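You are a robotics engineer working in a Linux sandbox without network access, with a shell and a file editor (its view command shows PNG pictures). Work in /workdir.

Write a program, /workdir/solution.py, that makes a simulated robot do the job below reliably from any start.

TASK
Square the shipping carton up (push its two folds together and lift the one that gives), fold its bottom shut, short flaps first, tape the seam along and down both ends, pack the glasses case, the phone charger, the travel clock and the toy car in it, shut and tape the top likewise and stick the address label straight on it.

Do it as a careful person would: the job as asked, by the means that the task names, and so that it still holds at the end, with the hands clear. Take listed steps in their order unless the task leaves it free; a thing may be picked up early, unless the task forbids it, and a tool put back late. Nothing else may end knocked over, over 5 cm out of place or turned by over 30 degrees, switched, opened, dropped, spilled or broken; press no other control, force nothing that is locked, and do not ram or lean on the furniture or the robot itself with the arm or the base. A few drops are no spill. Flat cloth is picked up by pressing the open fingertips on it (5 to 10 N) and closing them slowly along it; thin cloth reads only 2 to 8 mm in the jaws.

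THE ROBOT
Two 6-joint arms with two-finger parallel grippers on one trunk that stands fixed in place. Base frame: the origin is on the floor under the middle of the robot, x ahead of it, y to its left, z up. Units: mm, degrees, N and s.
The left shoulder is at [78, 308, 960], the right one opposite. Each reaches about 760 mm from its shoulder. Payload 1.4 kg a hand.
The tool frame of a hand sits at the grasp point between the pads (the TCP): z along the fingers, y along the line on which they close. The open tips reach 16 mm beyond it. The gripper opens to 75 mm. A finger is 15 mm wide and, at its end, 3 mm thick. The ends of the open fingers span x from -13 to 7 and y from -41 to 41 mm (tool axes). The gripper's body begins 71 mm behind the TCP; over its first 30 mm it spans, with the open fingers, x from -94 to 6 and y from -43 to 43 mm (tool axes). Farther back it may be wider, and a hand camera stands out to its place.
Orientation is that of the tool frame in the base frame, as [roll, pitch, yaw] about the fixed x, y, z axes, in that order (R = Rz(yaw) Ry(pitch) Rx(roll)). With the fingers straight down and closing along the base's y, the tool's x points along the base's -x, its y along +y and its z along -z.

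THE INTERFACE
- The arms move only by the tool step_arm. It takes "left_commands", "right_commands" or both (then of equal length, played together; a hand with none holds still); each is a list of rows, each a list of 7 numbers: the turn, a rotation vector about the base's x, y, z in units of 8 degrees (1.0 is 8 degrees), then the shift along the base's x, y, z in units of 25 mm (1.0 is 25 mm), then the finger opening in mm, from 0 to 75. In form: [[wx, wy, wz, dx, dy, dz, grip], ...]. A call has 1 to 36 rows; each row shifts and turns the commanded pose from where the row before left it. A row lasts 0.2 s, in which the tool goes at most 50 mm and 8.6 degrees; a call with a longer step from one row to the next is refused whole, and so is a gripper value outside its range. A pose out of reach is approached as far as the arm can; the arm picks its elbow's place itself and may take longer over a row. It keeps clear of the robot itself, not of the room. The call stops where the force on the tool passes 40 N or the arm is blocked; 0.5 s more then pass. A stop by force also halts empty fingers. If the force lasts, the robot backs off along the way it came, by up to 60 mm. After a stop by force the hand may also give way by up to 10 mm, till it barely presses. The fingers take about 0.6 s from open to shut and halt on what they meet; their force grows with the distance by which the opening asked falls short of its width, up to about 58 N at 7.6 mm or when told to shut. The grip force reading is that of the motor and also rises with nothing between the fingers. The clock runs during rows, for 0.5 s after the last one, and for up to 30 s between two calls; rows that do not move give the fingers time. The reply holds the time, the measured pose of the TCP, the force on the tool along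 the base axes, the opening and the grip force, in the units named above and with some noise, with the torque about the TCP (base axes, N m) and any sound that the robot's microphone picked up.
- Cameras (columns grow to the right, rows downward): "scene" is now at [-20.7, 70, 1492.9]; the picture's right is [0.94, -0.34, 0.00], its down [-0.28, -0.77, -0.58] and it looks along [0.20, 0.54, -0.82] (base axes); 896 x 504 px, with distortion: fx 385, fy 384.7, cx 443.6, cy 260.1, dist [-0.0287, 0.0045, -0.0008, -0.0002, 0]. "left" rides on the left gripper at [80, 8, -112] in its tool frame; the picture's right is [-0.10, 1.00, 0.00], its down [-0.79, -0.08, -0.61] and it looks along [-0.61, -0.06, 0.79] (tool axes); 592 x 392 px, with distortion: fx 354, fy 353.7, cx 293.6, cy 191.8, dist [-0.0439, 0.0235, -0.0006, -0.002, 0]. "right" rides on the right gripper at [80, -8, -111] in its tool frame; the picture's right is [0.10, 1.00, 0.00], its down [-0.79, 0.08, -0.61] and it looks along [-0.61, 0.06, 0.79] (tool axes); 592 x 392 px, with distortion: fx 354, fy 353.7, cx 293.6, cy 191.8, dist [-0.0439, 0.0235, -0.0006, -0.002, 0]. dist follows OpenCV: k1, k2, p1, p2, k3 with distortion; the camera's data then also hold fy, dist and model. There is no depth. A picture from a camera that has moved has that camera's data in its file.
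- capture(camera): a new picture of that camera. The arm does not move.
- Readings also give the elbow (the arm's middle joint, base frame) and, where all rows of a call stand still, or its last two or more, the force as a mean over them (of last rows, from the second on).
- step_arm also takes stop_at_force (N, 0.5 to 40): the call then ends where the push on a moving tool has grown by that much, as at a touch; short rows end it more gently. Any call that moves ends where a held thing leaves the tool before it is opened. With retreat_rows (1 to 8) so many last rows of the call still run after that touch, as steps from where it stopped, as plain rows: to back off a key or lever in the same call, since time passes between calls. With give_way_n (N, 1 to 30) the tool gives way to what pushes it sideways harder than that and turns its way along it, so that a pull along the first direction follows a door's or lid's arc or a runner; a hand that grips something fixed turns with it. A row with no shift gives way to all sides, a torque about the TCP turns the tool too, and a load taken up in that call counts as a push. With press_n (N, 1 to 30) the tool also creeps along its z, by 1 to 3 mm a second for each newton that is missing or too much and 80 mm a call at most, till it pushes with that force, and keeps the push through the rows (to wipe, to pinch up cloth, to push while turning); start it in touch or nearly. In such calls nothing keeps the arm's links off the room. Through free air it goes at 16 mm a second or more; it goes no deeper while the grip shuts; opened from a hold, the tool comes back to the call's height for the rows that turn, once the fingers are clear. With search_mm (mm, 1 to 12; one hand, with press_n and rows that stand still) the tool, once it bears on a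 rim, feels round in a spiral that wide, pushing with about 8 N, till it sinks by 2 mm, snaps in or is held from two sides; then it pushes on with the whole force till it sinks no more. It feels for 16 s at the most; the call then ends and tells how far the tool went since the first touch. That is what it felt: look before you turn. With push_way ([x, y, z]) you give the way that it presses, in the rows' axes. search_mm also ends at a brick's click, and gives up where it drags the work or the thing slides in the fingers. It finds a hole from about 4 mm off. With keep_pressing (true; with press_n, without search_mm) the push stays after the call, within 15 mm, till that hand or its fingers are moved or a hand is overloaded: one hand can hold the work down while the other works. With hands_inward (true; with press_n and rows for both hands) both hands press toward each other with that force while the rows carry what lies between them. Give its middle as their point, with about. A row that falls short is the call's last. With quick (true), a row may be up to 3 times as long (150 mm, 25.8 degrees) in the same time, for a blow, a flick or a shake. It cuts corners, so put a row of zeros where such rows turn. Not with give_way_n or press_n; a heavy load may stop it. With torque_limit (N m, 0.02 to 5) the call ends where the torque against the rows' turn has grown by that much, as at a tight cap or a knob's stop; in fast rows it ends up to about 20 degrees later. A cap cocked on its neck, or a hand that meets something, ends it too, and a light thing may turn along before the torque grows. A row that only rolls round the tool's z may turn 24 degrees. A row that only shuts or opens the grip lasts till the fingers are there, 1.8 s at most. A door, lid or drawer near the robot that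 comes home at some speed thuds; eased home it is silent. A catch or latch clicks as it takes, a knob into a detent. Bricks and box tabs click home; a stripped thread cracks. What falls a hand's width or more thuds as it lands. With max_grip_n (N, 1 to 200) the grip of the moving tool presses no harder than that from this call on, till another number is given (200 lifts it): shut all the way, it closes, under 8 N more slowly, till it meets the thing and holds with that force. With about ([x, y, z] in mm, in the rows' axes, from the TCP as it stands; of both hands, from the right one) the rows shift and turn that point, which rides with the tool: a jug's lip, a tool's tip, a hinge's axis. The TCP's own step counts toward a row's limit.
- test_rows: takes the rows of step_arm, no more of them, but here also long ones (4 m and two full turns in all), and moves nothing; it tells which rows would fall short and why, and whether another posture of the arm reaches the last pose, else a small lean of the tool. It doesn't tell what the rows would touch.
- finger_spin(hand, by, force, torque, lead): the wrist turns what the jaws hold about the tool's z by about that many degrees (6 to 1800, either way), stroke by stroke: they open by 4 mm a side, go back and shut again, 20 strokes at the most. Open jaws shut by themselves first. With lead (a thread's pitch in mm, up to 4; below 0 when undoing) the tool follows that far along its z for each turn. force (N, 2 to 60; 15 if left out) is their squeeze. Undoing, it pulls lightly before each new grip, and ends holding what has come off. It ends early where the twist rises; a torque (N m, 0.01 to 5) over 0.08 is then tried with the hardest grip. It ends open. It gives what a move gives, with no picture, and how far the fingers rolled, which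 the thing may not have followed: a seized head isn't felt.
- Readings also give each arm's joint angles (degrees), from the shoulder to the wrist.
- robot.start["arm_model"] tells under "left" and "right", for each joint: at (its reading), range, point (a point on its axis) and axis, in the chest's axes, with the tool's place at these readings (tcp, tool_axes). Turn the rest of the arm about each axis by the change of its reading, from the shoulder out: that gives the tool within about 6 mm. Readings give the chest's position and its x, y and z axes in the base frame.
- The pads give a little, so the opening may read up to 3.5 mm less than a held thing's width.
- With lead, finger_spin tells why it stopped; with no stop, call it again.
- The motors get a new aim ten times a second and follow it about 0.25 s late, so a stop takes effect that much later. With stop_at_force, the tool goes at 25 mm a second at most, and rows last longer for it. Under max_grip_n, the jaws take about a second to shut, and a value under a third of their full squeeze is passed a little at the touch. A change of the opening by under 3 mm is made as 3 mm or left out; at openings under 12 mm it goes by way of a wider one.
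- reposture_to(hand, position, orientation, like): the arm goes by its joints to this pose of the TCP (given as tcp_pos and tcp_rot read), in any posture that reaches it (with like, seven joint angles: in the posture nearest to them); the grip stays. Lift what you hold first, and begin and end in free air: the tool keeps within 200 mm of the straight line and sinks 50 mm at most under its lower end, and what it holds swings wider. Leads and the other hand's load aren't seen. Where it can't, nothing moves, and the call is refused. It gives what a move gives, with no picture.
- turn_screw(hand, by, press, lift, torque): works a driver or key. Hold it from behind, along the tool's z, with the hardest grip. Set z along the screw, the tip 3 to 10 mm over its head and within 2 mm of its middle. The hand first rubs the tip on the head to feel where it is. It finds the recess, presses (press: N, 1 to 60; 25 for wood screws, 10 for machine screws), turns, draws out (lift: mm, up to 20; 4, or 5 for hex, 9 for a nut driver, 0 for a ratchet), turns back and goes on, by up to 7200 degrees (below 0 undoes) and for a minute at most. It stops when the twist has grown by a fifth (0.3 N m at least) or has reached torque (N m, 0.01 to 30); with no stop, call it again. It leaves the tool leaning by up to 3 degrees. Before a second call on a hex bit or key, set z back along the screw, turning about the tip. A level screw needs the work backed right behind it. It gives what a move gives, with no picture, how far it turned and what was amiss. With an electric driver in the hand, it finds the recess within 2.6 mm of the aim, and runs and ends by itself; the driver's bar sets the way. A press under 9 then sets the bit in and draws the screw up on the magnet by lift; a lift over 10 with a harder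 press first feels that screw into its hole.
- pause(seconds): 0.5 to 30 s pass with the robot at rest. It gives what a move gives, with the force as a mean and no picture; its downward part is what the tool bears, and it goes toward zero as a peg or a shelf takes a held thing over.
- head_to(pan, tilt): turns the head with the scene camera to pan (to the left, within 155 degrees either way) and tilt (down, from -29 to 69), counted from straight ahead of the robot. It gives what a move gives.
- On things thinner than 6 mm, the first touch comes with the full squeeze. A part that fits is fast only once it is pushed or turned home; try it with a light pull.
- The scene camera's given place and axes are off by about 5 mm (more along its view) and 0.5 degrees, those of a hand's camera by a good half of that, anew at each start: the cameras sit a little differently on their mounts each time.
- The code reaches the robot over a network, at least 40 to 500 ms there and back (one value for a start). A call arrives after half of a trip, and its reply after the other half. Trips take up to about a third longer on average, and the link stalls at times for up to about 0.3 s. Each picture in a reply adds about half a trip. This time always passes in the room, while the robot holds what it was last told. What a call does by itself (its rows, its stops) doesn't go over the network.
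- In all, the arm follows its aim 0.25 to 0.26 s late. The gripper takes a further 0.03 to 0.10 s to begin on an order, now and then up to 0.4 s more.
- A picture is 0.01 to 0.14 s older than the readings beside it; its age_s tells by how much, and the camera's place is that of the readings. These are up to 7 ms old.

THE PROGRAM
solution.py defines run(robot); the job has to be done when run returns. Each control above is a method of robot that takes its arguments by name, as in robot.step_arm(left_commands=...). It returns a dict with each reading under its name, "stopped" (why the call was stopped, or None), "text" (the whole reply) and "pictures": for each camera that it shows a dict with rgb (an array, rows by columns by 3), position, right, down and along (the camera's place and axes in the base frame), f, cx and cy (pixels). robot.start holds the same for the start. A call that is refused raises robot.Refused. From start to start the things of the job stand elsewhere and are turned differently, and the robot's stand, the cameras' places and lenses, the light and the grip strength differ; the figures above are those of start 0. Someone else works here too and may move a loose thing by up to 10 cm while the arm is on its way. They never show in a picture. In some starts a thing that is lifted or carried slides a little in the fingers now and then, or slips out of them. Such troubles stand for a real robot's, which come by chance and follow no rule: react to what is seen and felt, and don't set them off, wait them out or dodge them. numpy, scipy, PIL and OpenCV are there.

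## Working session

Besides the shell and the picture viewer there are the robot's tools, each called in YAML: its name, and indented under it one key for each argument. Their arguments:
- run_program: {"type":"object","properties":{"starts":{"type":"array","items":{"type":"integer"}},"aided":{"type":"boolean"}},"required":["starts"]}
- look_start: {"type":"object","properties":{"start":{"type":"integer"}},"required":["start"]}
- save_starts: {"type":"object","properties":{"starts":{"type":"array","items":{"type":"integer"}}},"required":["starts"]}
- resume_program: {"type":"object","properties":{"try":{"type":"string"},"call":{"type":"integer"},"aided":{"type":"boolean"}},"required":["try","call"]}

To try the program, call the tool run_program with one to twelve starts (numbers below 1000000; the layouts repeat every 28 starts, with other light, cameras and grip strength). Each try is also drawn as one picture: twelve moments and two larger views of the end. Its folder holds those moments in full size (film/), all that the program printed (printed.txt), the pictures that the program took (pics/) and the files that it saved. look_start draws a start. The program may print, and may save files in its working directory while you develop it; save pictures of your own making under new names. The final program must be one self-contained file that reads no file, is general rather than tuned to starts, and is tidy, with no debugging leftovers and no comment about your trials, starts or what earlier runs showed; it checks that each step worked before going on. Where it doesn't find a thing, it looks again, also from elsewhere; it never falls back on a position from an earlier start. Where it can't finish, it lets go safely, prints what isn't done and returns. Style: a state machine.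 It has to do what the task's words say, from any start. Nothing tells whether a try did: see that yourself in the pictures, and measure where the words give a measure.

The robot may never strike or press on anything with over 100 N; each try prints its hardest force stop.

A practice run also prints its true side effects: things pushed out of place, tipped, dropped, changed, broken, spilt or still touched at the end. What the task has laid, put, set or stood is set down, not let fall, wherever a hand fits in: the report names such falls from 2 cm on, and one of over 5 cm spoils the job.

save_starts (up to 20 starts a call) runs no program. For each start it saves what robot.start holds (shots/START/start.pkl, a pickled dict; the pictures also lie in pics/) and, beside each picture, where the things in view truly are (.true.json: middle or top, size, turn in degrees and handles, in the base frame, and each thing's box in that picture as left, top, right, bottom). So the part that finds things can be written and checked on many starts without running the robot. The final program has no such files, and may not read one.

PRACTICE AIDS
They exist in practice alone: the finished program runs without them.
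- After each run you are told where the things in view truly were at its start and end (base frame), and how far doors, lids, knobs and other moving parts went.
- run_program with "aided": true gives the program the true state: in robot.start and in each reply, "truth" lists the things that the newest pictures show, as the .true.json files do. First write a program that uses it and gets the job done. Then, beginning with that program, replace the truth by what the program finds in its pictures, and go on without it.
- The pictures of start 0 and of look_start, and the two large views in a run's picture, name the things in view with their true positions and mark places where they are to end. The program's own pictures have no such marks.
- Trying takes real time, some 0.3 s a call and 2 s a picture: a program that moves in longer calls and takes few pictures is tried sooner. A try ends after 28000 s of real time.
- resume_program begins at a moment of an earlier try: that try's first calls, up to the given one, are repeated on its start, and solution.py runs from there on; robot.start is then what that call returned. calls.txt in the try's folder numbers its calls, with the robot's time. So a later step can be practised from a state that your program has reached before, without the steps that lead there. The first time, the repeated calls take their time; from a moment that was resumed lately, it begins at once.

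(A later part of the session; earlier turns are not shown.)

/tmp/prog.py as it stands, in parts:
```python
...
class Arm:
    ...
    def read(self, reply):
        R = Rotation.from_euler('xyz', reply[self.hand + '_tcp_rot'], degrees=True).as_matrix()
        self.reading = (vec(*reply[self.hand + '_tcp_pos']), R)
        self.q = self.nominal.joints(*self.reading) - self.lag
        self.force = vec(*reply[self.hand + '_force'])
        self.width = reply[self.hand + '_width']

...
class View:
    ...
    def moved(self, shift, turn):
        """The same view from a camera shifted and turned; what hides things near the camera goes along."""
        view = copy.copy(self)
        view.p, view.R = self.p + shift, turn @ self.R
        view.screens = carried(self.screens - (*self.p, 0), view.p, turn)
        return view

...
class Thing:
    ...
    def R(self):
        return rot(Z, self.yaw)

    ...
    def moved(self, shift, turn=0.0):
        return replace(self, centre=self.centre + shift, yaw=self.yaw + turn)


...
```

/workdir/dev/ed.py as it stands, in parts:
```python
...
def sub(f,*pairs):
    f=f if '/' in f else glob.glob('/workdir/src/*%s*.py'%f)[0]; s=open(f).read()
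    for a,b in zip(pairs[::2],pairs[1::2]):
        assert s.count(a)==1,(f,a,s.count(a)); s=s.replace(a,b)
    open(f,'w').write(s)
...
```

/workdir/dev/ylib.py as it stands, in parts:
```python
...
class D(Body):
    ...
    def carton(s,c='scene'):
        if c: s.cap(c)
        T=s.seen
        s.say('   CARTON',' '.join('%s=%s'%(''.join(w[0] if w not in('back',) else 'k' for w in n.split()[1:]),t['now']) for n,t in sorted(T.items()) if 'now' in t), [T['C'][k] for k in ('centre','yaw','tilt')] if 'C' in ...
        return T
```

```bash
cd /workdir && wc -l src/*.py && grep -n "def squaring" -A75 src/f_moves.py
```

```text
   183 src/a_maths.py
   454 src/b_arms.py
    93 src/c_plan.py
   277 src/d_sight.py
   312 src/e_things.py
   434 src/f_moves.py
   605 src/g_job.py
     3 src/z_run.py
  2361 total
58:def squaring(carton, table, obstacles):
59-    """The left hand holds the lower layer down, the right pushes its fold toward the other and lifts it."""
60-    corners = 29, 42, 90, 122
61-    opened = {corner: carton.opened(corner).moved(carton.R[:, 1] * -8 * (corner < 90)).blocks for corner in corners}
62-
63-    def left(aside, lean, twist):
64-        deep = pin(carton, lean / 4, aside, lean, twist).by(push=PIN)
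65-        return [pin(carton, -16, aside), pin(carton, 5, aside).by(near=carton.opened(22).blocks, push=PIN),
66-                pin(carton, 0, aside, lean, twist), *(deep.by(near=opened[corner]) for corner in corners), deep]
67-
68-    def right(*stance):
69-        fold = {corner: on_fold(carton, corner, 3, *stance) for corner in (0, 22, *corners, 150)}
70-        return [fold[0].by(carton.R[:, 0] * 16), fold[22], fold[0],
71-                *(fold[corner].by(near=opened[corner] if corner > 40 else Blocks()) for corner in corners), fold[150]]
72-
73-    spots = np.array([left(0, 0, 0)[0].point, right(0, 0, 0, 0, 0)[0].point])
74-    square, swung_over = (obstacles.gaps(opened[corner].balls()).min() for corner in (90, 122))
75-    room = min(inside_edge(table, spots) - 8, swung_over + 0.3 * square + 2)
76-    return {'left': Ways(left, (-10, 0, 35), (32, 46, 55), (-25, 0, 25), room=room, limits=SUPPLE),
77-            'right': Ways(right, (18, 25, 40), (-10, 0, 35), (20, 35, 75), (-25, 0, 45), (-40, 0, 40), fuss=8)}
78-
79-
80-def carrying(carton, goal, left, from_above):
81-    """The jaws stand astride two edges, and the outer pads hold the stiff carton by two opposite walls.
82-
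83-    In a quarter turn the hands go along for the first half; then the carton pivots between the pads.
84-    """
85-    pivot = 45 * (goal.lying != carton.lying)
86-
87-    def path(side, inward, pitch, face):
88-        depth = np.clip(75 * sin(inward) * cos(abs(pitch) + pivot / 2) - 14, 20, 42)
89-
90-        def hold(share, lift, off=0.0):
91-            held, slope = carton.on_way(goal, share, lift), pitch + pivot * min(0.5, 1.5 - 2 * share)
92-            wall, away = held.flap(side), -Z if carton.lying else -held.flap(left).along
93-            away, down, half = (-wall.up, -away, LONG_HINGE) if from_above else (away, -wall.up, wall.length / 2 + SLOT)
94-            ahead = away * cos(slope) + down * sin(slope)
95-            R = axes(ahead * cos(inward) + wall.inward * sin(inward), cross(ahead, wall.inward) * np.sign(face))
96-            middle = (wall.hinge + held.flap(side, -1).hinge) / 2
97-            return Aim(middle - wall.inward * (BOARD / 2 + off) + away * (depth - half), R,
98-                       TIP + Y * 37.5 * np.sign(face), wall.inward * (0 if off else SQUEEZE), 75, held.blocks)
99-
100-        return [hold(0, 0, 30), hold(0, 0, 3), *(hold(*stage) for stage in STAGES),
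101-                hold(1, -4), hold(1, 0, 3), hold(1, 0, 25)]
102-
103-    inwards, pitches = (28 + pivot / 3, 45 + pivot / 5, 65), vec(-1, 0, 1) * (45 - pivot * 0.7)
104-    return {hand: Ways(partial(path, side), inwards, pitches, FACES)
105-            for hand, side in zip(HANDS, (left, (left + 2) % 4))}
106-
107-
108-def means_of_moving(carton, goal):
109-    """The holds by which the carton can be taken to a goal."""
110-    if carton.corner < 25:
111-        return [dragging(carton, goal, crosswise) for crosswise in (False, True)]
112-    if goal.lying and not carton.slack:
113-        return [carrying(carton, goal, 2, False)]
114-    if carton.lying:
115-        return [pinching(carton, goal, **{hand: 1}) for hand in HANDS]
116-    lefts = [side for side in range(4) if carton.flap(side).inward[1] + goal.flap(side).inward[1] < -0.6]
117-    pinches = [pinching(carton, goal, left=left, right=(left + 2) % 4)
118-               for left in lefts if max(carton.upper[left % 2::2]) < 15]
119-    return pinches + [carrying(carton, goal, left, from_above)
120-                      for left in lefts for from_above in (False, True) if not carton.slack]
121-
122-
123-def towing(carton, goal):
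124-    """One hand draws the standing carton along by an open flap."""
125-    return [pinching(carton, goal, **{hand: side}) for hand in HANDS for side in range(4)
126-            if not carton.lying and max(carton.upper) < 15]
127-
128-
129-def tipping(carton):
130-    return means_of_moving(carton, carton.tipped())
131-
132-
133-def truing(carton):
```

```bash
cd /workdir && grep -n "def pin\b\|def pin(" -B2 -A62 src/f_moves.py | head -150; cat /tmp/t2.py; cat dev/sq.py
```

```text
37-
38-
39:def pin(carton, depth, aside, lean=28.0, twist=0.0):
40-    """Shut fingertips on the strip of the flat carton's lower layer that shows in front of the short flap."""
41-    u, v, _ = carton.R.T
42-    z = leaning(v, lean) + u * sin(aside)
43-    return Aim(carton.flap(3).point(0, FLAP - depth, -BOARD / 2, 15), rot(z, twist) @ axes(z, -u), TIP, grip=0)
44-
45-
46-def on_fold(carton, corner, force, lean, aside, last_lean, last_aside, twist):
47-    """An open hand's lower fingertip behind the right fold, when the walls have opened so far."""
48-    u, v, _ = carton.R.T
49-    foot = carton.point((LENGTH - WIDTH * cos(carton.corner)) / 2, -50, 2)
50-    out = (WIDTH - 3) * cos(corner) + max(0, corner - 60) * 0.25
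51-    up = WIDTH * sin(corner) - min(corner / 4, 13)
52-    share = np.clip((corner - 40) / 95, 0, 1)
53-    z = leaning(-u, lean + (last_lean - lean) * share) + v * sin(aside + (last_aside - aside) * share)
54-    return Aim(foot + u * out + Z * up, rot(z, twist * share) @ axes(z, -v), TIP - Y * 38,
55-               force * (Z * cos(corner) / 4 - u), 75)
56-
57-
58-def squaring(carton, table, obstacles):
59-    """The left hand holds the lower layer down, the right pushes its fold toward the other and lifts it."""
60-    corners = 29, 42, 90, 122
61-    opened = {corner: carton.opened(corner).moved(carton.R[:, 1] * -8 * (corner < 90)).blocks for corner in corners}
62-
63-    def left(aside, lean, twist):
64-        deep = pin(carton, lean / 4, aside, lean, twist).by(push=PIN)
65-        return [pin(carton, -16, aside), pin(carton, 5, aside).by(near=carton.opened(22).blocks, push=PIN),
66-                pin(carton, 0, aside, lean, twist), *(deep.by(near=opened[corner]) for corner in corners), deep]
67-
68-    def right(*stance):
69-        fold = {corner: on_fold(carton, corner, 3, *stance) for corner in (0, 22, *corners, 150)}
70-        return [fold[0].by(carton.R[:, 0] * 16), fold[22], fold[0],
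71-                *(fold[corner].by(near=opened[corner] if corner > 40 else Blocks()) for corner in corners), fold[150]]
72-
73-    spots = np.array([left(0, 0, 0)[0].point, right(0, 0, 0, 0, 0)[0].point])
74-    square, swung_over = (obstacles.gaps(opened[corner].balls()).min() for corner in (90, 122))
75-    room = min(inside_edge(table, spots) - 8, swung_over + 0.3 * square + 2)
76-    return {'left': Ways(left, (-10, 0, 35), (32, 46, 55), (-25, 0, 25), room=room, limits=SUPPLE),
77-            'right': Ways(right, (18, 25, 40), (-10, 0, 35), (20, 35, 75), (-25, 0, 45), (-40, 0, 40), fuss=8)}
78-
79-
80-def carrying(carton, goal, left, from_above):
81-    """The jaws stand astride two edges, and the outer pads hold the stiff carton by two opposite walls.
82-
83-    In a quarter turn the hands go along for the first half; then the carton pivots between the pads.
84-    """
85-    pivot = 45 * (goal.lying != carton.lying)
86-
87-    def path(side, inward, pitch, face):
88-        depth = np.clip(75 * sin(inward) * cos(abs(pitch) + pivot / 2) - 14, 20, 42)
89-
90-        def hold(share, lift, off=0.0):
91-            held, slope = carton.on_way(goal, share, lift), pitch + pivot * min(0.5, 1.5 - 2 * share)
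92-            wall, away = held.flap(side), -Z if carton.lying else -held.flap(left).along
93-            away, down, half = (-wall.up, -away, LONG_HINGE) if from_above else (away, -wall.up, wall.length / 2 + SLOT)
94-            ahead = away * cos(slope) + down * sin(slope)
95-            R = axes(ahead * cos(inward) + wall.inward * sin(inward), cross(ahead, wall.inward) * np.sign(face))
96-            middle = (wall.hinge + held.flap(side, -1).hinge) / 2
97-            return Aim(middle - wall.inward * (BOARD / 2 + off) + away * (depth - half), R,
98-                       TIP + Y * 37.5 * np.sign(face), wall.inward * (0 if off else SQUEEZE), 75, held.blocks)
99-
100-        return [hold(0, 0, 30), hold(0, 0, 3), *(hold(*stage) for stage in STAGES),
101-                hold(1, -4), hold(1, 0, 3), hold(1, 0, 25)]
exec(open('/workdir/dev/all.py').read())
for pat in sys.argv[1:]:
    j=job_at(pickle.load(open(sorted(glob.glob('runs/%s/s*square_up*'%pat))[0],'rb'))[2])
    ob=j.obstacles('carton'); ways_at=partial(squaring, table=j.things['table'], obstacles=ob)
    g=j.best_spot(j.things['carton'],[ways_at, lambda spot: tipping(spot.opened(75))])
    ch=plan(j.body,ob,ways_at(g)); print(pat,where(j.things['carton']),where(g),'cap %.0f'%ch['left'].ways.room,brief(ch)[:8],why(j,ch,ob),flush=True)
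import re,glob,sys
for run in sorted(sum((glob.glob('runs/%s_start*'%r) for r in sys.argv[1:]),[])):
    txt=open(run+'/log.txt').read()
    for seg in txt.split('== ')[1:]:
        if not seg.startswith('square_up') or ' feel l' not in seg: continue
        a,b=seg.split(' feel l',1)
        pl=re.findall(r'plan (l .*)',a)[-1]; C=re.findall(r'C=(\S+)',b)+['?  ']
        H=re.findall(r'hold l (\S+) p13',b); W=re.findall(r'swin r (\S+)',b)
        print(run[5:].replace('start',''),C[0].replace(',742','')[:-2],re.sub(' +',' ',pl),'lev',re.search(r'feel \[.* (\S+) *\]',b)[1],'H',*H,'W',*W[:4],'|',(re.findall(r'SETBACK the (.{20})',b)+[''])[0])
```

```bash
cd /workdir && cat src/c_plan.py && grep -n "def square_up" -A52 src/g_job.py
```

```text
# ---------------------------------------------------------------- planning

AMPLE, ENOUGH, SCANT = 25.0, 12.0, 6.0           # room: more is no better, it is not worth making more, it barely does
# How much nearer than the forearm each ball may come to the work: the fingertips touch it.
LEEWAY = np.r_[np.repeat((99, 99, 22, 17, 15, 14, 14, 14), 2), [12] * (len(HAND_BALLS) + 2), [0] * 7]
GUARDED = [25, 26, 27, 30, 31, 32]               # the balls of wrist and camera


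class Ways:
    """The paths that a hand may take: a function of some numbers, and the lowest, best and highest of each."""

    def __init__(self, path, *ranges, load=None, fuss=16, room=AMPLE, limits=Q_HIGH):
        self.path, self.load, self.fuss, self.limits = path, load, fuss, limits
        self.room = np.clip(room, -AMPLE, AMPLE)
        self.low, self.best, self.high = np.array(ranges, float).T

    def draw(self, rng, about, spread):
        reach, count = (self.high - self.low) * spread, min(6 ** len(about), 300)
        low, high = np.maximum(self.low, about - reach), np.minimum(self.high, about + reach)
        return np.vstack([about, rng.uniform(low, high, (count, len(about)))])

    def oddness(self, numbers):
        return self.fuss * (((numbers - self.best) / (self.high - self.low + 1e-9)) ** 2).sum(axis=1)


@dataclass
class Choice:
    """One of a hand's ways, and the room that it leaves to joint limits, obstacles and the other arm."""
    ways: Ways
    numbers: np.ndarray
    room: float = -1e3
    merit: float = -1e3
    balls: np.ndarray = None

    @property
    def aims(self):
        return self.ways.path(*self.numbers)


def choose(arm, ways, numbers, obstacles, other):
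    """The best of some ways, given the other arm's balls at each aim of its path."""
    aims, load = ways.path(*numbers.T[..., None]), ways.load or arm.load
    q = np.stack([np.broadcast_to(arm.joints(aim), (len(numbers), 6)) for aim in aims], axis=1)
    room = np.minimum((q - Q_LOW) * (3, 3, 0.9, 3, 3, 3), (ways.limits - q) * 3).min(axis=(1, 2), initial=ways.room)
    if room.max() < -AMPLE:
        return Choice(ways, numbers[room.argmax()], room.max(), room.max())
    kept = np.argsort(-np.minimum(room + AMPLE * (np.arange(len(room)) == 0), 12), kind='stable')[:50]
    wrenches = [np.broadcast_to(aim.wrench + load.wrench(aim.R), (len(numbers), 6)) for aim in aims]
    numbers, q, room = numbers[kept], q[kept], room[kept]
    balls = np.stack([arm.balls(q[:, k], aim.grip, load) for k, aim in enumerate(aims)], axis=1)
    # The robot keeps itself clear of where it is told to be, which under a push is not where it is.
    told = arm.nominal.balls(q + arm.give(q, np.stack(wrenches, axis=1)[kept]), 0)[..., GUARDED, :]
    gaps = [(aim.near + TABLE).gaps(balls[:, k, :len(LEEWAY)]) + LEEWAY for k, aim in enumerate(aims)]
    gaps += [obstacles.gaps(balls) + 5 * (balls[..., 3] < 18), TRUNK.gaps(told)]
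    balls = np.concatenate([balls, told], axis=-2)
    if other is not None:
        gaps.append(gaps_between(balls, other) - 8)
    room = np.min([room, *(gap.reshape(len(room), -1).min(axis=1) for gap in gaps)], axis=0)
    merit = room - ways.oddness(numbers)
    best = merit.argmax()
    return Choice(ways, numbers[best], room[best], merit[best], balls[best])


def plan(body, obstacles, ways, rounds=10):
    """A choice for each hand that has ways; the hands choose in turn, ever nearer to their last choice.

    Of a list of such ways the best is taken.
    """
    if isinstance(ways, list):
        return max((plan(body, obstacles, one) for one in ways), key=partial(least, measure='merit'))
    rng = np.random.default_rng(0)
    chosen = {hand: Choice(ways[hand], ways[hand].best) for hand in ways}
    for spread, hand in itertools.product((1, 0.5, 0.2, 1, 0.5, 0.3, 0.2, 0.15, 0.1, 0.06)[:rounds], ways):
        idle = body.arms[OTHER[hand]]
        other = chosen[idle.hand].balls if idle.hand in ways else idle.balls(idle.q)
        numbers = ways[hand].draw(rng, chosen[hand].numbers, spread)
        chosen[hand] = choose(body.arms[hand], ways[hand], numbers, obstacles, other)
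        if chosen[hand].balls is None:
            return {hand: chosen[hand]}
    return chosen


def least(chosen, measure='room'):
    return min(getattr(choice, measure) for choice in chosen.values())


def rough_merit(body, obstacles, ways, enough):
    """A quick estimate of the best plan's merit, up to what is enough."""
    best = -np.inf
    for one in ways if isinstance(ways, list) else [ways]:
        if best < enough:
            best = max(best, least(plan(body, obstacles, one, 3), 'merit'))
    return min(best, enough)
299:    def square_up(self):
300-        ways_at = partial(squaring, table=self.things['table'], obstacles=self.obstacles('carton'))
301-        carton, body = self.make_room([ways_at, lambda spot: tipping(spot.opened(75))]), self.body
302-        (aside, lean, twist), stance = (choice.numbers for choice in self.plan(ways_at(carton)).values())
303-        u, v, _ = carton.R.T
304-
305-        def hold_down(first_depth, depth, *attitude):
306-            body.reach(left=pin(carton, first_depth, aside, *attitude).by(level), step=8, tolerance=0.9)
307-            over = pin(carton, depth, aside, *attitude).by(level)
308-            on = over.by(v * 3 - Z * 3)
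309-            body.go(left=[over, on, on.by(push=v - Z * 2), on.by(push=PIN + v * 2)], step=4)
310-
311-        def swing(corners, force):
312-            sliding_in = [aim.by(push=Z * -2) for aim in (beside, at_fold) if corners[0] == 0]
313-            body.go(step=7, right=sliding_in + [on_fold(carton, corner, force, *stance) for corner in corners])
314-            if sliding_in and body.right.lack() < -14:
315-                raise Setback('the finger has slipped off the fold')
316-
317-        before, at_fold = pin(carton, -14, aside), on_fold(carton, 0, 0, *stance)
318-        beside = at_fold.by(u * 16)
319-        self.approach(left=before.by(Z * 25), right=beside.by(Z * 25))
320-        self.make_sure_of('carton')
321-        level = body.feel('left', -Z, before.by(-Z * BOARD)) + Z * 3.3
322-        body.go(left=before.by(level + Z * 10), right=beside.by(Z * 6), step=8)
323-        body.settle('right', tolerance=2)
324-        if carton.corner < 5:
325-            hold_down(-14, 5)
326-            swing((0, 5, 15, 22), 4)
327-            swing((12, 5, 0), 1)
328-            body.go(right=beside)
329-            body.go(left=body.left.aim.by(Z * 5 - v * 5, push=NONE))
330-        hold_down(0, lean / 4 + 2, lean, twist)
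331-        self.intended = carton.opened(78)
332-        swing((0, 5, 15, 35), 4)
333-        swing(range(45, 151, 15), 2.5)
334-        body.go(step=6, right=[on_fold(carton, corner, 0, *stance).by(u * (150 - corner) * 0.4)
335-                               for corner in range(150, 70, -15)])
336-        body.go(step=8, left=[body.left.aim.by(Z * 8, push=NONE), pin(carton, -10, aside, lean, twist).by(Z * 30)])
337-        if self.find_carton().corner < 45:
338-            raise Setback('the carton has fallen flat again')
339-
340-    def tip_over(self):
341-        carton = self.make_room([tipping, lambda spot: (folding_short if spot.lying else tipping)(spot.tipped())])
342-        if self.perform(tipping(carton), replace(carton, corner=90).tipped()).lying == carton.lying:
343-            raise Setback('the carton has not turned over')
344-
345-    def fold_short_flaps(self):
346-        carton = self.things['carton']
347-        if abs(carton.corner - 90) > 3:
348-            self.shift_carton(self.best_spot(replace(carton, corner=90), [truing, folding_short, folding_short]))
349-        carton = self.make_room([folding_short, lambda spot: folding_long(with_flaps(spot, short=89)), taping])
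350-        if abs(carton.corner - 90) > 3 + self.in_a_row / 2:
351-            raise Setback('the carton is out of square')
```

```bash
cd /workdir && sed -n 1,215p src/g_job.py
```

```text
# ---------------------------------------------------------------- the job

PATIENCE = 6                                     # setbacks in a row, after which the job is given up


class Job:
    """The state machine. Each state looks, acts, checks what came of it and returns the next state."""

    def __init__(self, robot):
        self.robot = robot
        self.body = Body(robot)
        self.eyes = Eyes(robot, self.body)
        self.things = {}                         # what is on the table, by name
        self.intended = None                     # the carton as the step under way is to leave it
        self.gun_home = None                     # where the tape gun belongs
        self.fallen = set()                      # what has slipped from a hand and lies where it fell
        self.strips = self.bad_strips = 0        # of tape; a seam takes two
        self.packed = []
        self.label_hold = None                   # the label as it lay, and the hand's stance on it
        self.gun_back = self.labelled = self.smoothed = False
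        self.setbacks = self.in_a_row = 0

    def run(self):
        state = self.next_state()
        while state and self.in_a_row < PATIENCE and self.setbacks < 5 * PATIENCE:
            state = self.go_through(state)
        if state:
            self.give_up()

    def go_through(self, state):
        self.body.start_afresh()
        try:
            state()
        except (Setback, ValueError, self.robot.Refused) as setback:
            print(f'{state.__name__}: {setback}')
            self.in_a_row, self.setbacks = self.in_a_row + 1, self.setbacks + 1
            return self.recover
        if state != self.recover:
            self.in_a_row = 0
        return self.next_state()

    @property
    def least_room(self):
        """What the hands make do with; less when a step has failed before."""
        return max(0, SCANT - 3 * self.in_a_row)

    @property
    def restless(self):
        """Whether a step has failed so often that it is better tried at another spot."""
        return self.in_a_row in (2, 4)

    def next_state(self):
        """The first step that is not done yet."""
        if not self.things:
            return self.look_round
        carton = self.things['carton']
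        due = ((self.calibrate, not self.eyes.calibrated),
               (self.square_up, carton.lying and carton.corner < 45),
               (self.tip_over, carton.lying or (self.strips == 2 and not any(carton.lower))),
               (self.pack, self.strips == 2 and len(self.packed) < len(GOODS)),
               (self.fold_short_flaps, min(carton.upper[::2]) < 50),
               (self.fold_long_flaps, min(carton.upper[1::2]) < 33),
               (self.tape, self.strips < 4),
               (self.tidy_gun, not self.gun_back),
               (self.take_label, not self.label_hold),
               (self.stick_label, not self.labelled),
               (self.smooth_label, not self.smoothed))
        return next((state for state, is_due in due if is_due), None)

    def not_done(self):
        carton = self.things.get('carton')
        steps = (('squaring the carton up', not carton or carton.corner < 45),
                 ('shutting and taping its bottom', self.strips < 2),
                 *((f'packing the {name}', name not in self.packed) for name in GOODS),
                 ('shutting and taping its top', self.strips < 4),
                 ('putting the tape gun back', self.strips and not self.gun_back),
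                 ('sticking the label on', not self.smoothed))
        return [step for step, is_open in steps if is_open]

    def obstacles(self, *spared):
        return sum((thing.bulk for name, thing in self.things.items() if name not in spared), TRUNK)

    def room(self, ways, *spared):
        return least(plan(self.body, self.obstacles('carton', *spared), ways))

    def plan(self, ways, *spared):
        chosen = plan(self.body, self.obstacles('carton', *spared), ways)
        if least(chosen) < self.least_room:
            raise Setback('the hands have no room')
        return chosen

    def gaps_round(self, carton, places):
        """At each place (x, y, yaw), how far the carton keeps from other things and its middle part from the edge."""
        table, obstacles = self.things['table'], self.obstacles('carton') + self.gun_home.bulk
        outline = np.unique((replace(carton, centre=NONE, yaw=0).blocks.balls(45) / 5).round() * 5, axis=0)
        for place in places:
            balls = carried(outline, on_table(place), rot(Z, place[2]))
            yield min(obstacles.gaps(balls).min(), inside_edge(table, 0.55 * on_table(place) + 0.45 * balls[:, :3]))

    def best_spot(self, carton, steps, *spared):
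        """Where the carton leaves the hands most room for the first of some steps.

        If possible, that holds when it stands a little askew, and for the other steps too.
        """
        obstacles, rng, rated = self.obstacles('carton', *spared), np.random.default_rng(self.setbacks), []
        wishes = [(steps[0], 4), (steps[0], -4), *((ways_at, 0) for ways_at in steps[1:])]

        def merit(ways_at, place, enough):
            return rough_merit(self.body, obstacles, ways_at(carton.at(place)), enough)

        def cost(place):
            way = norm((place - carton.place) / (60, 60, 25))
            return way + 3 * bool(way) + 20 * self.restless * max(0, 1 - way)

        def rate(places, count):
            free = itertools.islice(((gap, place) for gap, place in zip(self.gaps_round(carton, places), places)
                                     if gap > SCANT or (place == carton.place).all()), count)
            hopes = [(merit(steps[0], place, np.clip(gap + 6, ENOUGH, 20)) - cost(place), place) for gap, place in free]
            for value, place in sorted(hopes, key=lambda hope: -hope[0]):
                for ways_at, turn in wishes:
                    hopeless = len(rated) > 2 and value < rated[0][0]
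                    value -= 0.3 * (28 if hopeless else min(28, 16 - merit(ways_at, place + Z * turn, 16)))
                rated.append((value, place))
                rated.sort(key=lambda spot: -spot[0])

        rate([carton.place, *rng.uniform((340, -200, -140), (620, 280, 10), (5000, 3))], 90)
        for spread in (40, 25, 15, 8):
            centres = rng.choice([place for _, place in rated[:spread // 8]], 200)
            rate(rng.normal(centres, (spread, spread, spread / 3)), 14)
        return carton.at(rated[0][1])

    def approach(self, **aims):
        for hand, aim in aims.items():
            self.body.arms[hand].grip = aim.grip
        self.body.travel(self.obstacles(), **aims)
        self.body.settle(*aims, tolerance=2)

    def make_sure_of(self, name, camera='scene'):
        if has_moved(self.eyes.view(camera), self.things[name]):
            raise Setback(f'the {name} has been moved')

    def put_back(self, hand):
        """Set what a hand holds down where it belongs."""
        arm = self.body.arms[hand]
        above, grasp = arm.load.way_back
        self.approach(**{hand: above.by(grip=0)})
        self.body.go(step=6, **{hand: grasp.by(grip=0)})
        self.things[arm.load.thing.name] = arm.load.thing
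        self.fallen.discard(arm.load.thing.name)
        arm.let_go()
        self.body.go(step=10, **{hand: [grasp.by(grip=0)] * 3 + [grasp, above]})

    def begin(self, ways):
        """Plan a step and bring the hands to its beginning; tell the rest of their paths."""
        paths = {hand: choice.aims for hand, choice in self.plan(ways).items()}
        self.approach(**{hand: path[0] for hand, path in paths.items()})
        return {hand: path[1:] for hand, path in paths.items()}

    def perform(self, ways, intended, lead=None):
        """Do something to the carton, and see what has become of it."""
        paths = self.begin(ways)
        self.make_sure_of('carton')
        self.intended = intended
        (lead or partial(self.body.go, step=8, turn=4))(**paths)
        return self.find_carton()

    def find_carton(self):
        """Look at the carton: where it is meant to be and where it was, ever more widely, at last from a hand."""
        guesses = [guess for guess in (self.intended, self.things['carton']) if guess]
        obstacles = self.obstacles('carton') + guesses[0].blocks
        for camera in ('scene', 'left'):
            lookouts = self.viewpoints(camera, guesses[0].frame[0], (400, 500), 45)[:1] if camera in HANDS else ()
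            self.body.travel(obstacles, **self.parked() | {camera: self.body.left.posture(q) for q in lookouts})
            view, fits = self.eyes.view(camera), []
            for radius, turn, enough in ((36, 12, 0.7), (110, 42, 0.55), (200, 90, 0.5)):
                fits += [match_carton(view, guess, radius, turn) for guess in guesses]
                carton, share = max(fits, key=lambda fit: evidence(view, cardboard(view), fit[0].blocks))
                if share > enough:
                    self.things['carton'], self.intended = carton, None
                    return carton
        raise Setback('the carton is not to be seen')

    def parked(self, *hands):
        """Out of the scene camera's way; till the room is known, each arm only rises where it stands."""
        return {hand: arm.posture(PARKED if self.things else vec(arm.q[0], *RAISED[1:]))
                for hand, arm in self.body.arms.items() if hand in (hands or HANDS)}

    def look_closely(self, name, hand):
        """Look at a thing from just above it; if it is not there, look round it, and then from farther off."""
        enough = 0.57 if name == 'gun' else 0.45
        for _ in range(4):
            thing = self.things[name]
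            self.begin(peering(hand, thing.middle, self.things['carton'], along=thing.yaw if name == 'gun' else None))
            view = self.eyes.view(hand)
            score, self.things[name] = search(view, thing, [thing.centre], 21, thing.yaw + np.arange(-30, 31, 6), 3)
            if score > enough - 0.03 * self.in_a_row and not has_moved(view, self.things[name]):
                return view
            score, self.things[name] = search(view, thing, [thing.centre], 110, range(0, 360, 10), 5)
            if score > enough - 0.12 and self.things[name].way_to(thing) < 20:
                return view
            if score < enough + 0.05:
                self.park()
                self.things[name] = search(self.eyes.view(), thing, [thing.centre], 130, range(0, 360, 8), 4)[1]
        raise Setback(f'the {name} is not to be seen')

    def shift_carton(self, goal):
        """Take the carton to a goal, or to a place from which that is easier; tell by how much it stayed behind."""
        carton, rng = self.things['carton'], np.random.default_rng(self.setbacks)

        def is_free(begin, end):
            gaps = list(self.gaps_round(carton, np.linspace(begin, end, 9)))
            return min(gaps) >= min(gaps[0] - 2, SCANT)

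        def way_left(place):
            return norm((goal.place - place) * (1, 1, 3)) + 300 * (not is_free(place, goal.place))
```

```bash
cd /workdir && sed -n 215,298p src/g_job.py && sed -n 340,470p src/g_job.py
```

```text
            return norm((goal.place - place) * (1, 1, 3)) + 300 * (not is_free(place, goal.place))

        shares = rng.uniform(0, 1, (150, 1))
        places = goal.place + shares * (carton.place - goal.place + rng.normal(0, (60, 60, 10), (150, 3)))
        places = [place for place in (goal.place, *places)
                  if abs(place[2] - carton.yaw) <= 100 and is_free(carton.place, place)]
        for means, place in itertools.product((means_of_moving, towing), sorted(places, key=way_left)[::3]):
            stop = (carton if means is towing else goal).at(place)
            ways = means(carton, stop)
            if ways and self.room(ways) >= self.least_room:
                return stop.place - self.perform(ways, stop).place
        raise Setback('the hands cannot shift the carton')

    def make_room(self, steps, *spared):
        """Shift the carton, if need be, to where the hands have room for the next steps; tell where it is then."""
        def room(spot):
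            return self.room(steps[0](spot), *spared)

        carton = self.things['carton']
        if room(carton) < ENOUGH or self.restless:
            goal, behind = self.best_spot(carton, steps, *spared), NONE
            wanted = np.clip(room(goal) - 3, SCANT, ENOUGH - 1)
            for shifts in range(5):
                if (room(carton) >= wanted and shifts >= self.restless) or carton.way_to(goal) < 3:
                    break
                behind = self.shift_carton(goal.at(goal.place + np.clip(behind, (-5, -5, -2), (5, 5, 2))))
                carton = self.things['carton']
        return carton

    def park(self, *hands):
        self.body.travel(self.obstacles(), **self.parked(*hands))

    def viewpoints(self, hand, target, distances, tilt):
        """Free postures in which a hand's camera looks at a point."""
        draw = partial(np.random.default_rng(0).uniform, size=(1500, 1))
        R = rot(heading(draw(0, 360)), draw(0, tilt)) @ axes(-Z, heading(draw(0, 360))) @ axes(CLEAR_SIGHT, X).T
        postures = self.body.arms[hand].joints(Aim(target, R, CAMERA_AT + CLEAR_SIGHT * draw(*distances)))
        postures = postures[joint_room(postures) > 8]
        free = [q for q in postures if self.body.clearance(self.obstacles(), **{hand: q}).min() > 30]
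        if not free:
            raise Setback(f'the {hand} hand has nowhere to look from')
        return np.array(free)

    def look_round(self):
        """Find all things; turn the head to either side for those that do not show clearly."""
        pan, found = self.robot.start['head pan, tilt'][0], {}
        self.park()
        for aside, tilt in ((0, 52), (-25, 45), (25, 45), (0, 64)):
            self.robot.head_to(pan=pan + aside, tilt=tilt)
            for name, match in survey(self.eyes.view()).items():
                if name not in found or found[name][0] < min(match[0], CONVINCING[name]):
                    found[name] = match
            if all(score >= CONVINCING[name] for name, (score, _) in found.items()):
                break
        self.robot.head_to(pan=pan, tilt=52)
        if found['carton'][0] < CONVINCING['carton']:
            raise Setback('the flat carton is not to be seen')
        self.things = {name: thing for name, (_, thing) in found.items()}

    def find_label(self, carton):
        """The label on the carton's top."""
        view = self.eyes.view()
        score, label = scan(view, whiteness(view), label_on(carton, 0, 0), 80, carton.yaw + np.arange(45, 136, 2), 3)
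        return label if score > 0.6 else None

    def calibrate(self):
        carton, shots = self.things['carton'], [('scene', self.eyes.raw('scene'))]
        for hand in HANDS:
            postures, chosen = self.viewpoints(hand, carton.centre, (250, 370), 45), []
            for _ in range(10):
                unlike = [norm((postures - q) * (1, 1, 1, 1, 1.5, 0.6)) for q in chosen or [postures.mean(axis=0)]]
                chosen.append(postures[np.min(unlike, axis=0).argmax()])
            for q in sorted(chosen, key=lambda q: q[5]):
                self.body.travel(self.obstacles(), **{hand: self.body.arms[hand].posture(q)})
                shots.append((hand, self.eyes.raw(hand)))
            self.park(hand)
        self.make_sure_of('carton')
        self.things['carton'] = self.eyes.calibrate(shots, carton)
        view = self.eyes.view()
        for name in self.things.keys() - {'carton'}:
            thing = self.things[name]
            self.things[name] = search(view, thing, [thing.centre], 30, thing.yaw + vec(-2, 0, 2), 3)[1]
        self.gun_home = self.things['gun']

    def tip_over(self):
        carton = self.make_room([tipping, lambda spot: (folding_short if spot.lying else tipping)(spot.tipped())])
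        if self.perform(tipping(carton), replace(carton, corner=90).tipped()).lying == carton.lying:
            raise Setback('the carton has not turned over')

    def fold_short_flaps(self):
        carton = self.things['carton']
        if abs(carton.corner - 90) > 3:
            self.shift_carton(self.best_spot(replace(carton, corner=90), [truing, folding_short, folding_short]))
        carton = self.make_room([folding_short, lambda spot: folding_long(with_flaps(spot, short=89)), taping])
        if abs(carton.corner - 90) > 3 + self.in_a_row / 2:
            raise Setback('the carton is out of square')
        carton = self.perform(folding_short(carton), with_flaps(replace(carton, corner=90), short=89), self.body.insist)
        if min(carton.upper[::2]) < 50:
            raise Setback('a short flap still stands up')

    def fold_long_flaps(self):
        carton = self.make_room([folding_long, taping])
        carton = self.perform(folding_long(carton), with_flaps(carton, short=90, long=46), self.body.insist)
        if min(carton.upper[1::2]) < 33:
            raise Setback('a long flap still stands up')

    def handy_place(self):
        """The place nearest to the gun's own from which the left hand can fetch it."""
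        def margins(gun):
            return vec(obstacles.gaps(gun.bulk.balls()).min(), inside_edge(self.things['table'], gun.centre[None]))

        home, carton, obstacles = self.gun_home, self.things['carton'], self.obstacles('gun')
        wanted = np.minimum(margins(home), (SCANT, 40))
        changes = np.random.default_rng(0).normal(0, (1, 1, 0.5), (300, 3)) * np.linspace(0, 80, 300)[:, None]
        for spot in sorted((home.at(home.place + change) for change in changes), key=home.way_to):
            if (margins(spot) >= wanted).all() and self.room(fetching(spot, carton), 'gun') >= ENOUGH:
                return spot
        raise Setback('the tape gun is out of reach')

    def slide(self, goal, force=200):
        """Slide the gun or a good to a goal, and look at it there."""
        name, beside = goal.name, self.things.keys() & {'carton', 'tray', *GOODS} - {goal.name}
        near = sum((self.things[other].bulk for other in beside), Blocks())
        (hand, choice), = self.plan(sliding(self.things[name], goal, near), name, *beside).items()
        self.approach(**{hand: choice.aims[0]})
        self.make_sure_of(name, hand if name in GOODS else 'scene')
        self.body.go(step=6, turn=3, max_grip_n=force, **{hand: choice.aims[1:]})
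        self.things[name] = goal
        return self.look_closely(name, hand if name in GOODS else 'left')

    def look_at_gun(self):
        """Where the gun lies. If someone has given it another place, it belongs there from now on."""
        believed = self.things['gun']
        self.look_closely('gun', 'left')
        if 'gun' not in self.fallen and norm(self.things['gun'].centre - believed.centre) > 40:
            self.gun_home = self.things['gun']
        return self.things['gun']

    def take_gun(self):
        """Pick the tape gun up; tell how its handle sits in the jaws."""
        body, carton, gun, rest = self.body, self.things['carton'], self.look_at_gun(), self.handy_place()
        if self.room(fetching(gun, carton), 'gun') < self.least_room:
            self.slide(rest)
        above, grasp = self.plan(fetching(self.things['gun'], carton), 'gun')['left'].aims
        way_back = self.plan(fetching(rest, carton), 'gun')['left'].aims
        self.approach(left=above)
        self.make_sure_of('gun')
        body.reach(left=grasp, step=12)
        body.set_grip(left=0)
        if not 15 < body.left.width < 30:
            raise Setback('the hand has missed the tape gun')
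        seat = handle_end(self.eyes.view('left'))
        if not 2 < seat < 11:
            raise Setback('the tape gun sits badly in the hand')
        del self.things['gun']
        body.left.take_up(replace(GUN, thing=rest, way_back=way_back))
        body.go(left=above.by(grip=0), step=8)
        return seat

    def tape(self):
        carton, body = self.make_room([taping]), self.body
        seat = self.take_gun()
        self.make_sure_of('carton')
        self.begin(taping(carton))
        view = self.eyes.view('left')
        if not -3 < handle_end(view) - seat < 5:
            raise Setback('the tape gun has slid in the fingers')
        offset = seam_offset(view, body.left.here(), carton) + (0, 6, -6)[self.bad_strips % 3]
        gun, holder = (choice.aims for choice in self.plan(taping(carton, offset)).values())
        self.intended = with_flaps(carton, short=90, long=90)
        body.go(right=holder[1:5], step=6)
        body.reach(left=gun[5], step=8)
        body.go(left=gun[6:13], step=6, turn=3)
        body.settle('left', tolerance=3)
        wall = body.feel('left', carton.R[:, 0], gun[13])
        body.go(left=[aim.by(wall) for aim in gun[13:]], right=holder[13:], step=6, turn=3)
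        self.park('right')
        self.put_back('left')
        self.check_tape(carton.upper)
        self.strips += 1
        if self.strips % 2:
            self.things['carton'] = self.things['carton'].end_for_end()

    def check_tape(self, flaps_before):
        """See that the tape runs along the seam, as far as it should by now, and down the near end."""
        carton, view = with_flaps(self.find_carton(), short=90, long=90), self.eyes.view()
        along, across, _ = carton.R.T
        on_top = tape_shows(view, on_seam(carton, np.arange(-100, 101 * (self.strips % 2), 10)[:, None], 0), across)
        self.things['carton'] = carton if on_top.mean() > 0.4 else replace(carton, upper=flaps_before)
        end = on_seam(carton, -LENGTH / 2 - BOARD, np.arange(-45, -9, 5)[:, None])
        if dot(unit(end[0] - view.p), along) < 0.2:
            self.begin(peering('left', end[-1], self.things['carton'], along))
            view = self.eyes.view('left')
        if not on_top.all() or tape_shows(view, end, across).mean() < 0.8:
            self.bad_strips += 1
            raise Setback('the tape has not stuck all the way')

    def tidy_gun(self):
        if self.look_at_gun().way_to(self.gun_home) > 30:
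            self.slide(self.gun_home)
        if self.things['gun'].way_to(self.gun_home) > 35:
            raise Setback('the tape gun is not in its place')
        self.gun_back = True

    def free_good(self, name):
        """Look at a good closely; if it lies too near the trunk to be taken squarely, slide it out first."""
        view, good = self.look_closely(name, 'right'), self.things[name]
        gap = TRUNK.gaps(good.moved(Z * 40).bulk.balls(10)).min()
        return self.slide(good.moved(X * (42 - gap)), GENTLE) if gap < AMPLE + 3 * self.in_a_row else view

    def pack(self):
        body = self.body
        waiting = [name for name in GOODS if name not in self.packed]
        name = waiting[0]
```

```bash
cd /workdir && cat > /tmp/e.py <<'EOF'
exec(open('/workdir/dev/ed.py').read())
sub('f_moves.py','''def on_fold(carton''','''def lean_back(aside, lean):
    """The lean of the pinning hand, made enough for the rising flap to pass it."""
    return np.maximum(lean, 39 - 0.8 * aside)


def on_fold(carton''',
'''    corners = 29, 42, 90, 122
    opened = {corner: carton.opened(corner).moved(carton.R[:, 1] * -8 * (corner < 90)).blocks for corner in corners}

    def left(aside, lean, twist):
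''','''    corners = 29, 42, 90, 122
    opened = {corner: carton.opened(corner).blocks for corner in corners}

    def left(aside, lean, twist):
        lean = lean_back(aside, lean)
''')
sub('g_job.py','''        u, v, _ = carton.R.T

        def hold_down''','''        (u, v, _), lean = carton.R.T, lean_back(aside, lean)

        def hold_down''')
EOF
cat dev/ed.py; python3 /tmp/e.py; diff src_108/f_moves.py src/f_moves.py; diff src_108/g_job.py src/g_job.py
```

```text
import glob
def sub(f,*pairs):
    f=f if '/' in f else glob.glob('/workdir/src/*%s*.py'%f)[0]; s=open(f).read()
    for a,b in zip(pairs[::2],pairs[1::2]):
        assert s.count(a)==1,(f,a,s.count(a)); s=s.replace(a,b)
    open(f,'w').write(s)
def put(f,text,after=None):
    """replace (or add) each def/class in text, at its indentation"""
    import re
    f=f if '/' in f else glob.glob('/workdir/src/*%s*.py'%f)[0]; L=open(f).read().rstrip('\n').split('\n')
    N=text.strip('\n').split('\n'); ind=len(N[0])-len(N[0].lstrip())
    def spans(L):
        out={}
        for i,l in enumerate(L):
            m=re.match(' {%d}(def|class) (\\w+)'%ind,l)
            if m:
                a=i
                while a and L[a-1].strip().startswith('@'): a-=1
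                b=i+1
                while b<len(L) and (not L[b].strip() or len(L[b])-len(L[b].lstrip())>ind): b+=1
                while not L[b-1].strip(): b-=1
                out.setdefault(m[2],[]).append((a,b))
        return out
    for name,((a,b),) in spans(N).items():
        S=spans(L)
        if name in S: assert len(S[name])==1,name; (c,d),=S[name]; L[c:d]=N[a:b]
        else: d=S[after][-1][1] if after else len(L); L[d:d]=['']*(1 if ind else 2)+N[a:b]
        after=name
    open(f,'w').write('\n'.join(L)+'\n')
60c60,61
<     opened = {corner: carton.opened(corner).blocks for corner in (22, 50, 90, 122)}
---
>     corners = 29, 42, 90, 122
>     opened = {corner: carton.opened(corner).moved(carton.R[:, 1] * -8 * (corner < 90)).blocks for corner in corners}
64,65c65,66
<         return [pin(carton, -16, aside), pin(carton, 5, aside).by(near=opened[22], push=PIN),
<                 pin(carton, 0, aside, lean, twist), *(deep.by(near=opened[corner]) for corner in (50, 90, 122)), deep]
---
>         return [pin(carton, -16, aside), pin(carton, 5, aside).by(near=carton.opened(22).blocks, push=PIN),
>                 pin(carton, 0, aside, lean, twist), *(deep.by(near=opened[corner]) for corner in corners), deep]
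68c69
<         fold = {corner: on_fold(carton, corner, 3, *stance) for corner in (0, *opened, 150)}
---
>         fold = {corner: on_fold(carton, corner, 3, *stance) for corner in (0, 22, *corners, 150)}
70c71
<                 *(fold[corner].by(near=opened[corner]) for corner in (50, 90, 122)), fold[150]]
---
>                 *(fold[corner].by(near=opened[corner] if corner > 40 else Blocks()) for corner in corners), fold[150]]Traceback (most recent call last):
  File "/tmp/e.py", line 2, in <module>
    sub('f_moves.py','''def on_fold(carton''','''def lean_back(aside, lean):
    ~~~^^^^^^^^^^^^^^^^^^^^^^^^^^^^^^^^^^^^^^^^^^^^^^^^^^^^^^^^^^^^^^^^^^^^^
        """The lean of the pinning hand, made enough for the rising flap to pass it."""
        ^^^^^^^^^^^^^^^^^^^^^^^^^^^^^^^^^^^^^^^^^^^^^^^^^^^^^^^^^^^^^^^^^^^^^^^^^^^^^^^
    ...<12 lines>...
            lean = lean_back(aside, lean)
            ^^^^^^^^^^^^^^^^^^^^^^^^^^^^^
    ''')
    ^^^^
  File "<string>", line 3, in sub
IndexError: list index out of range
```

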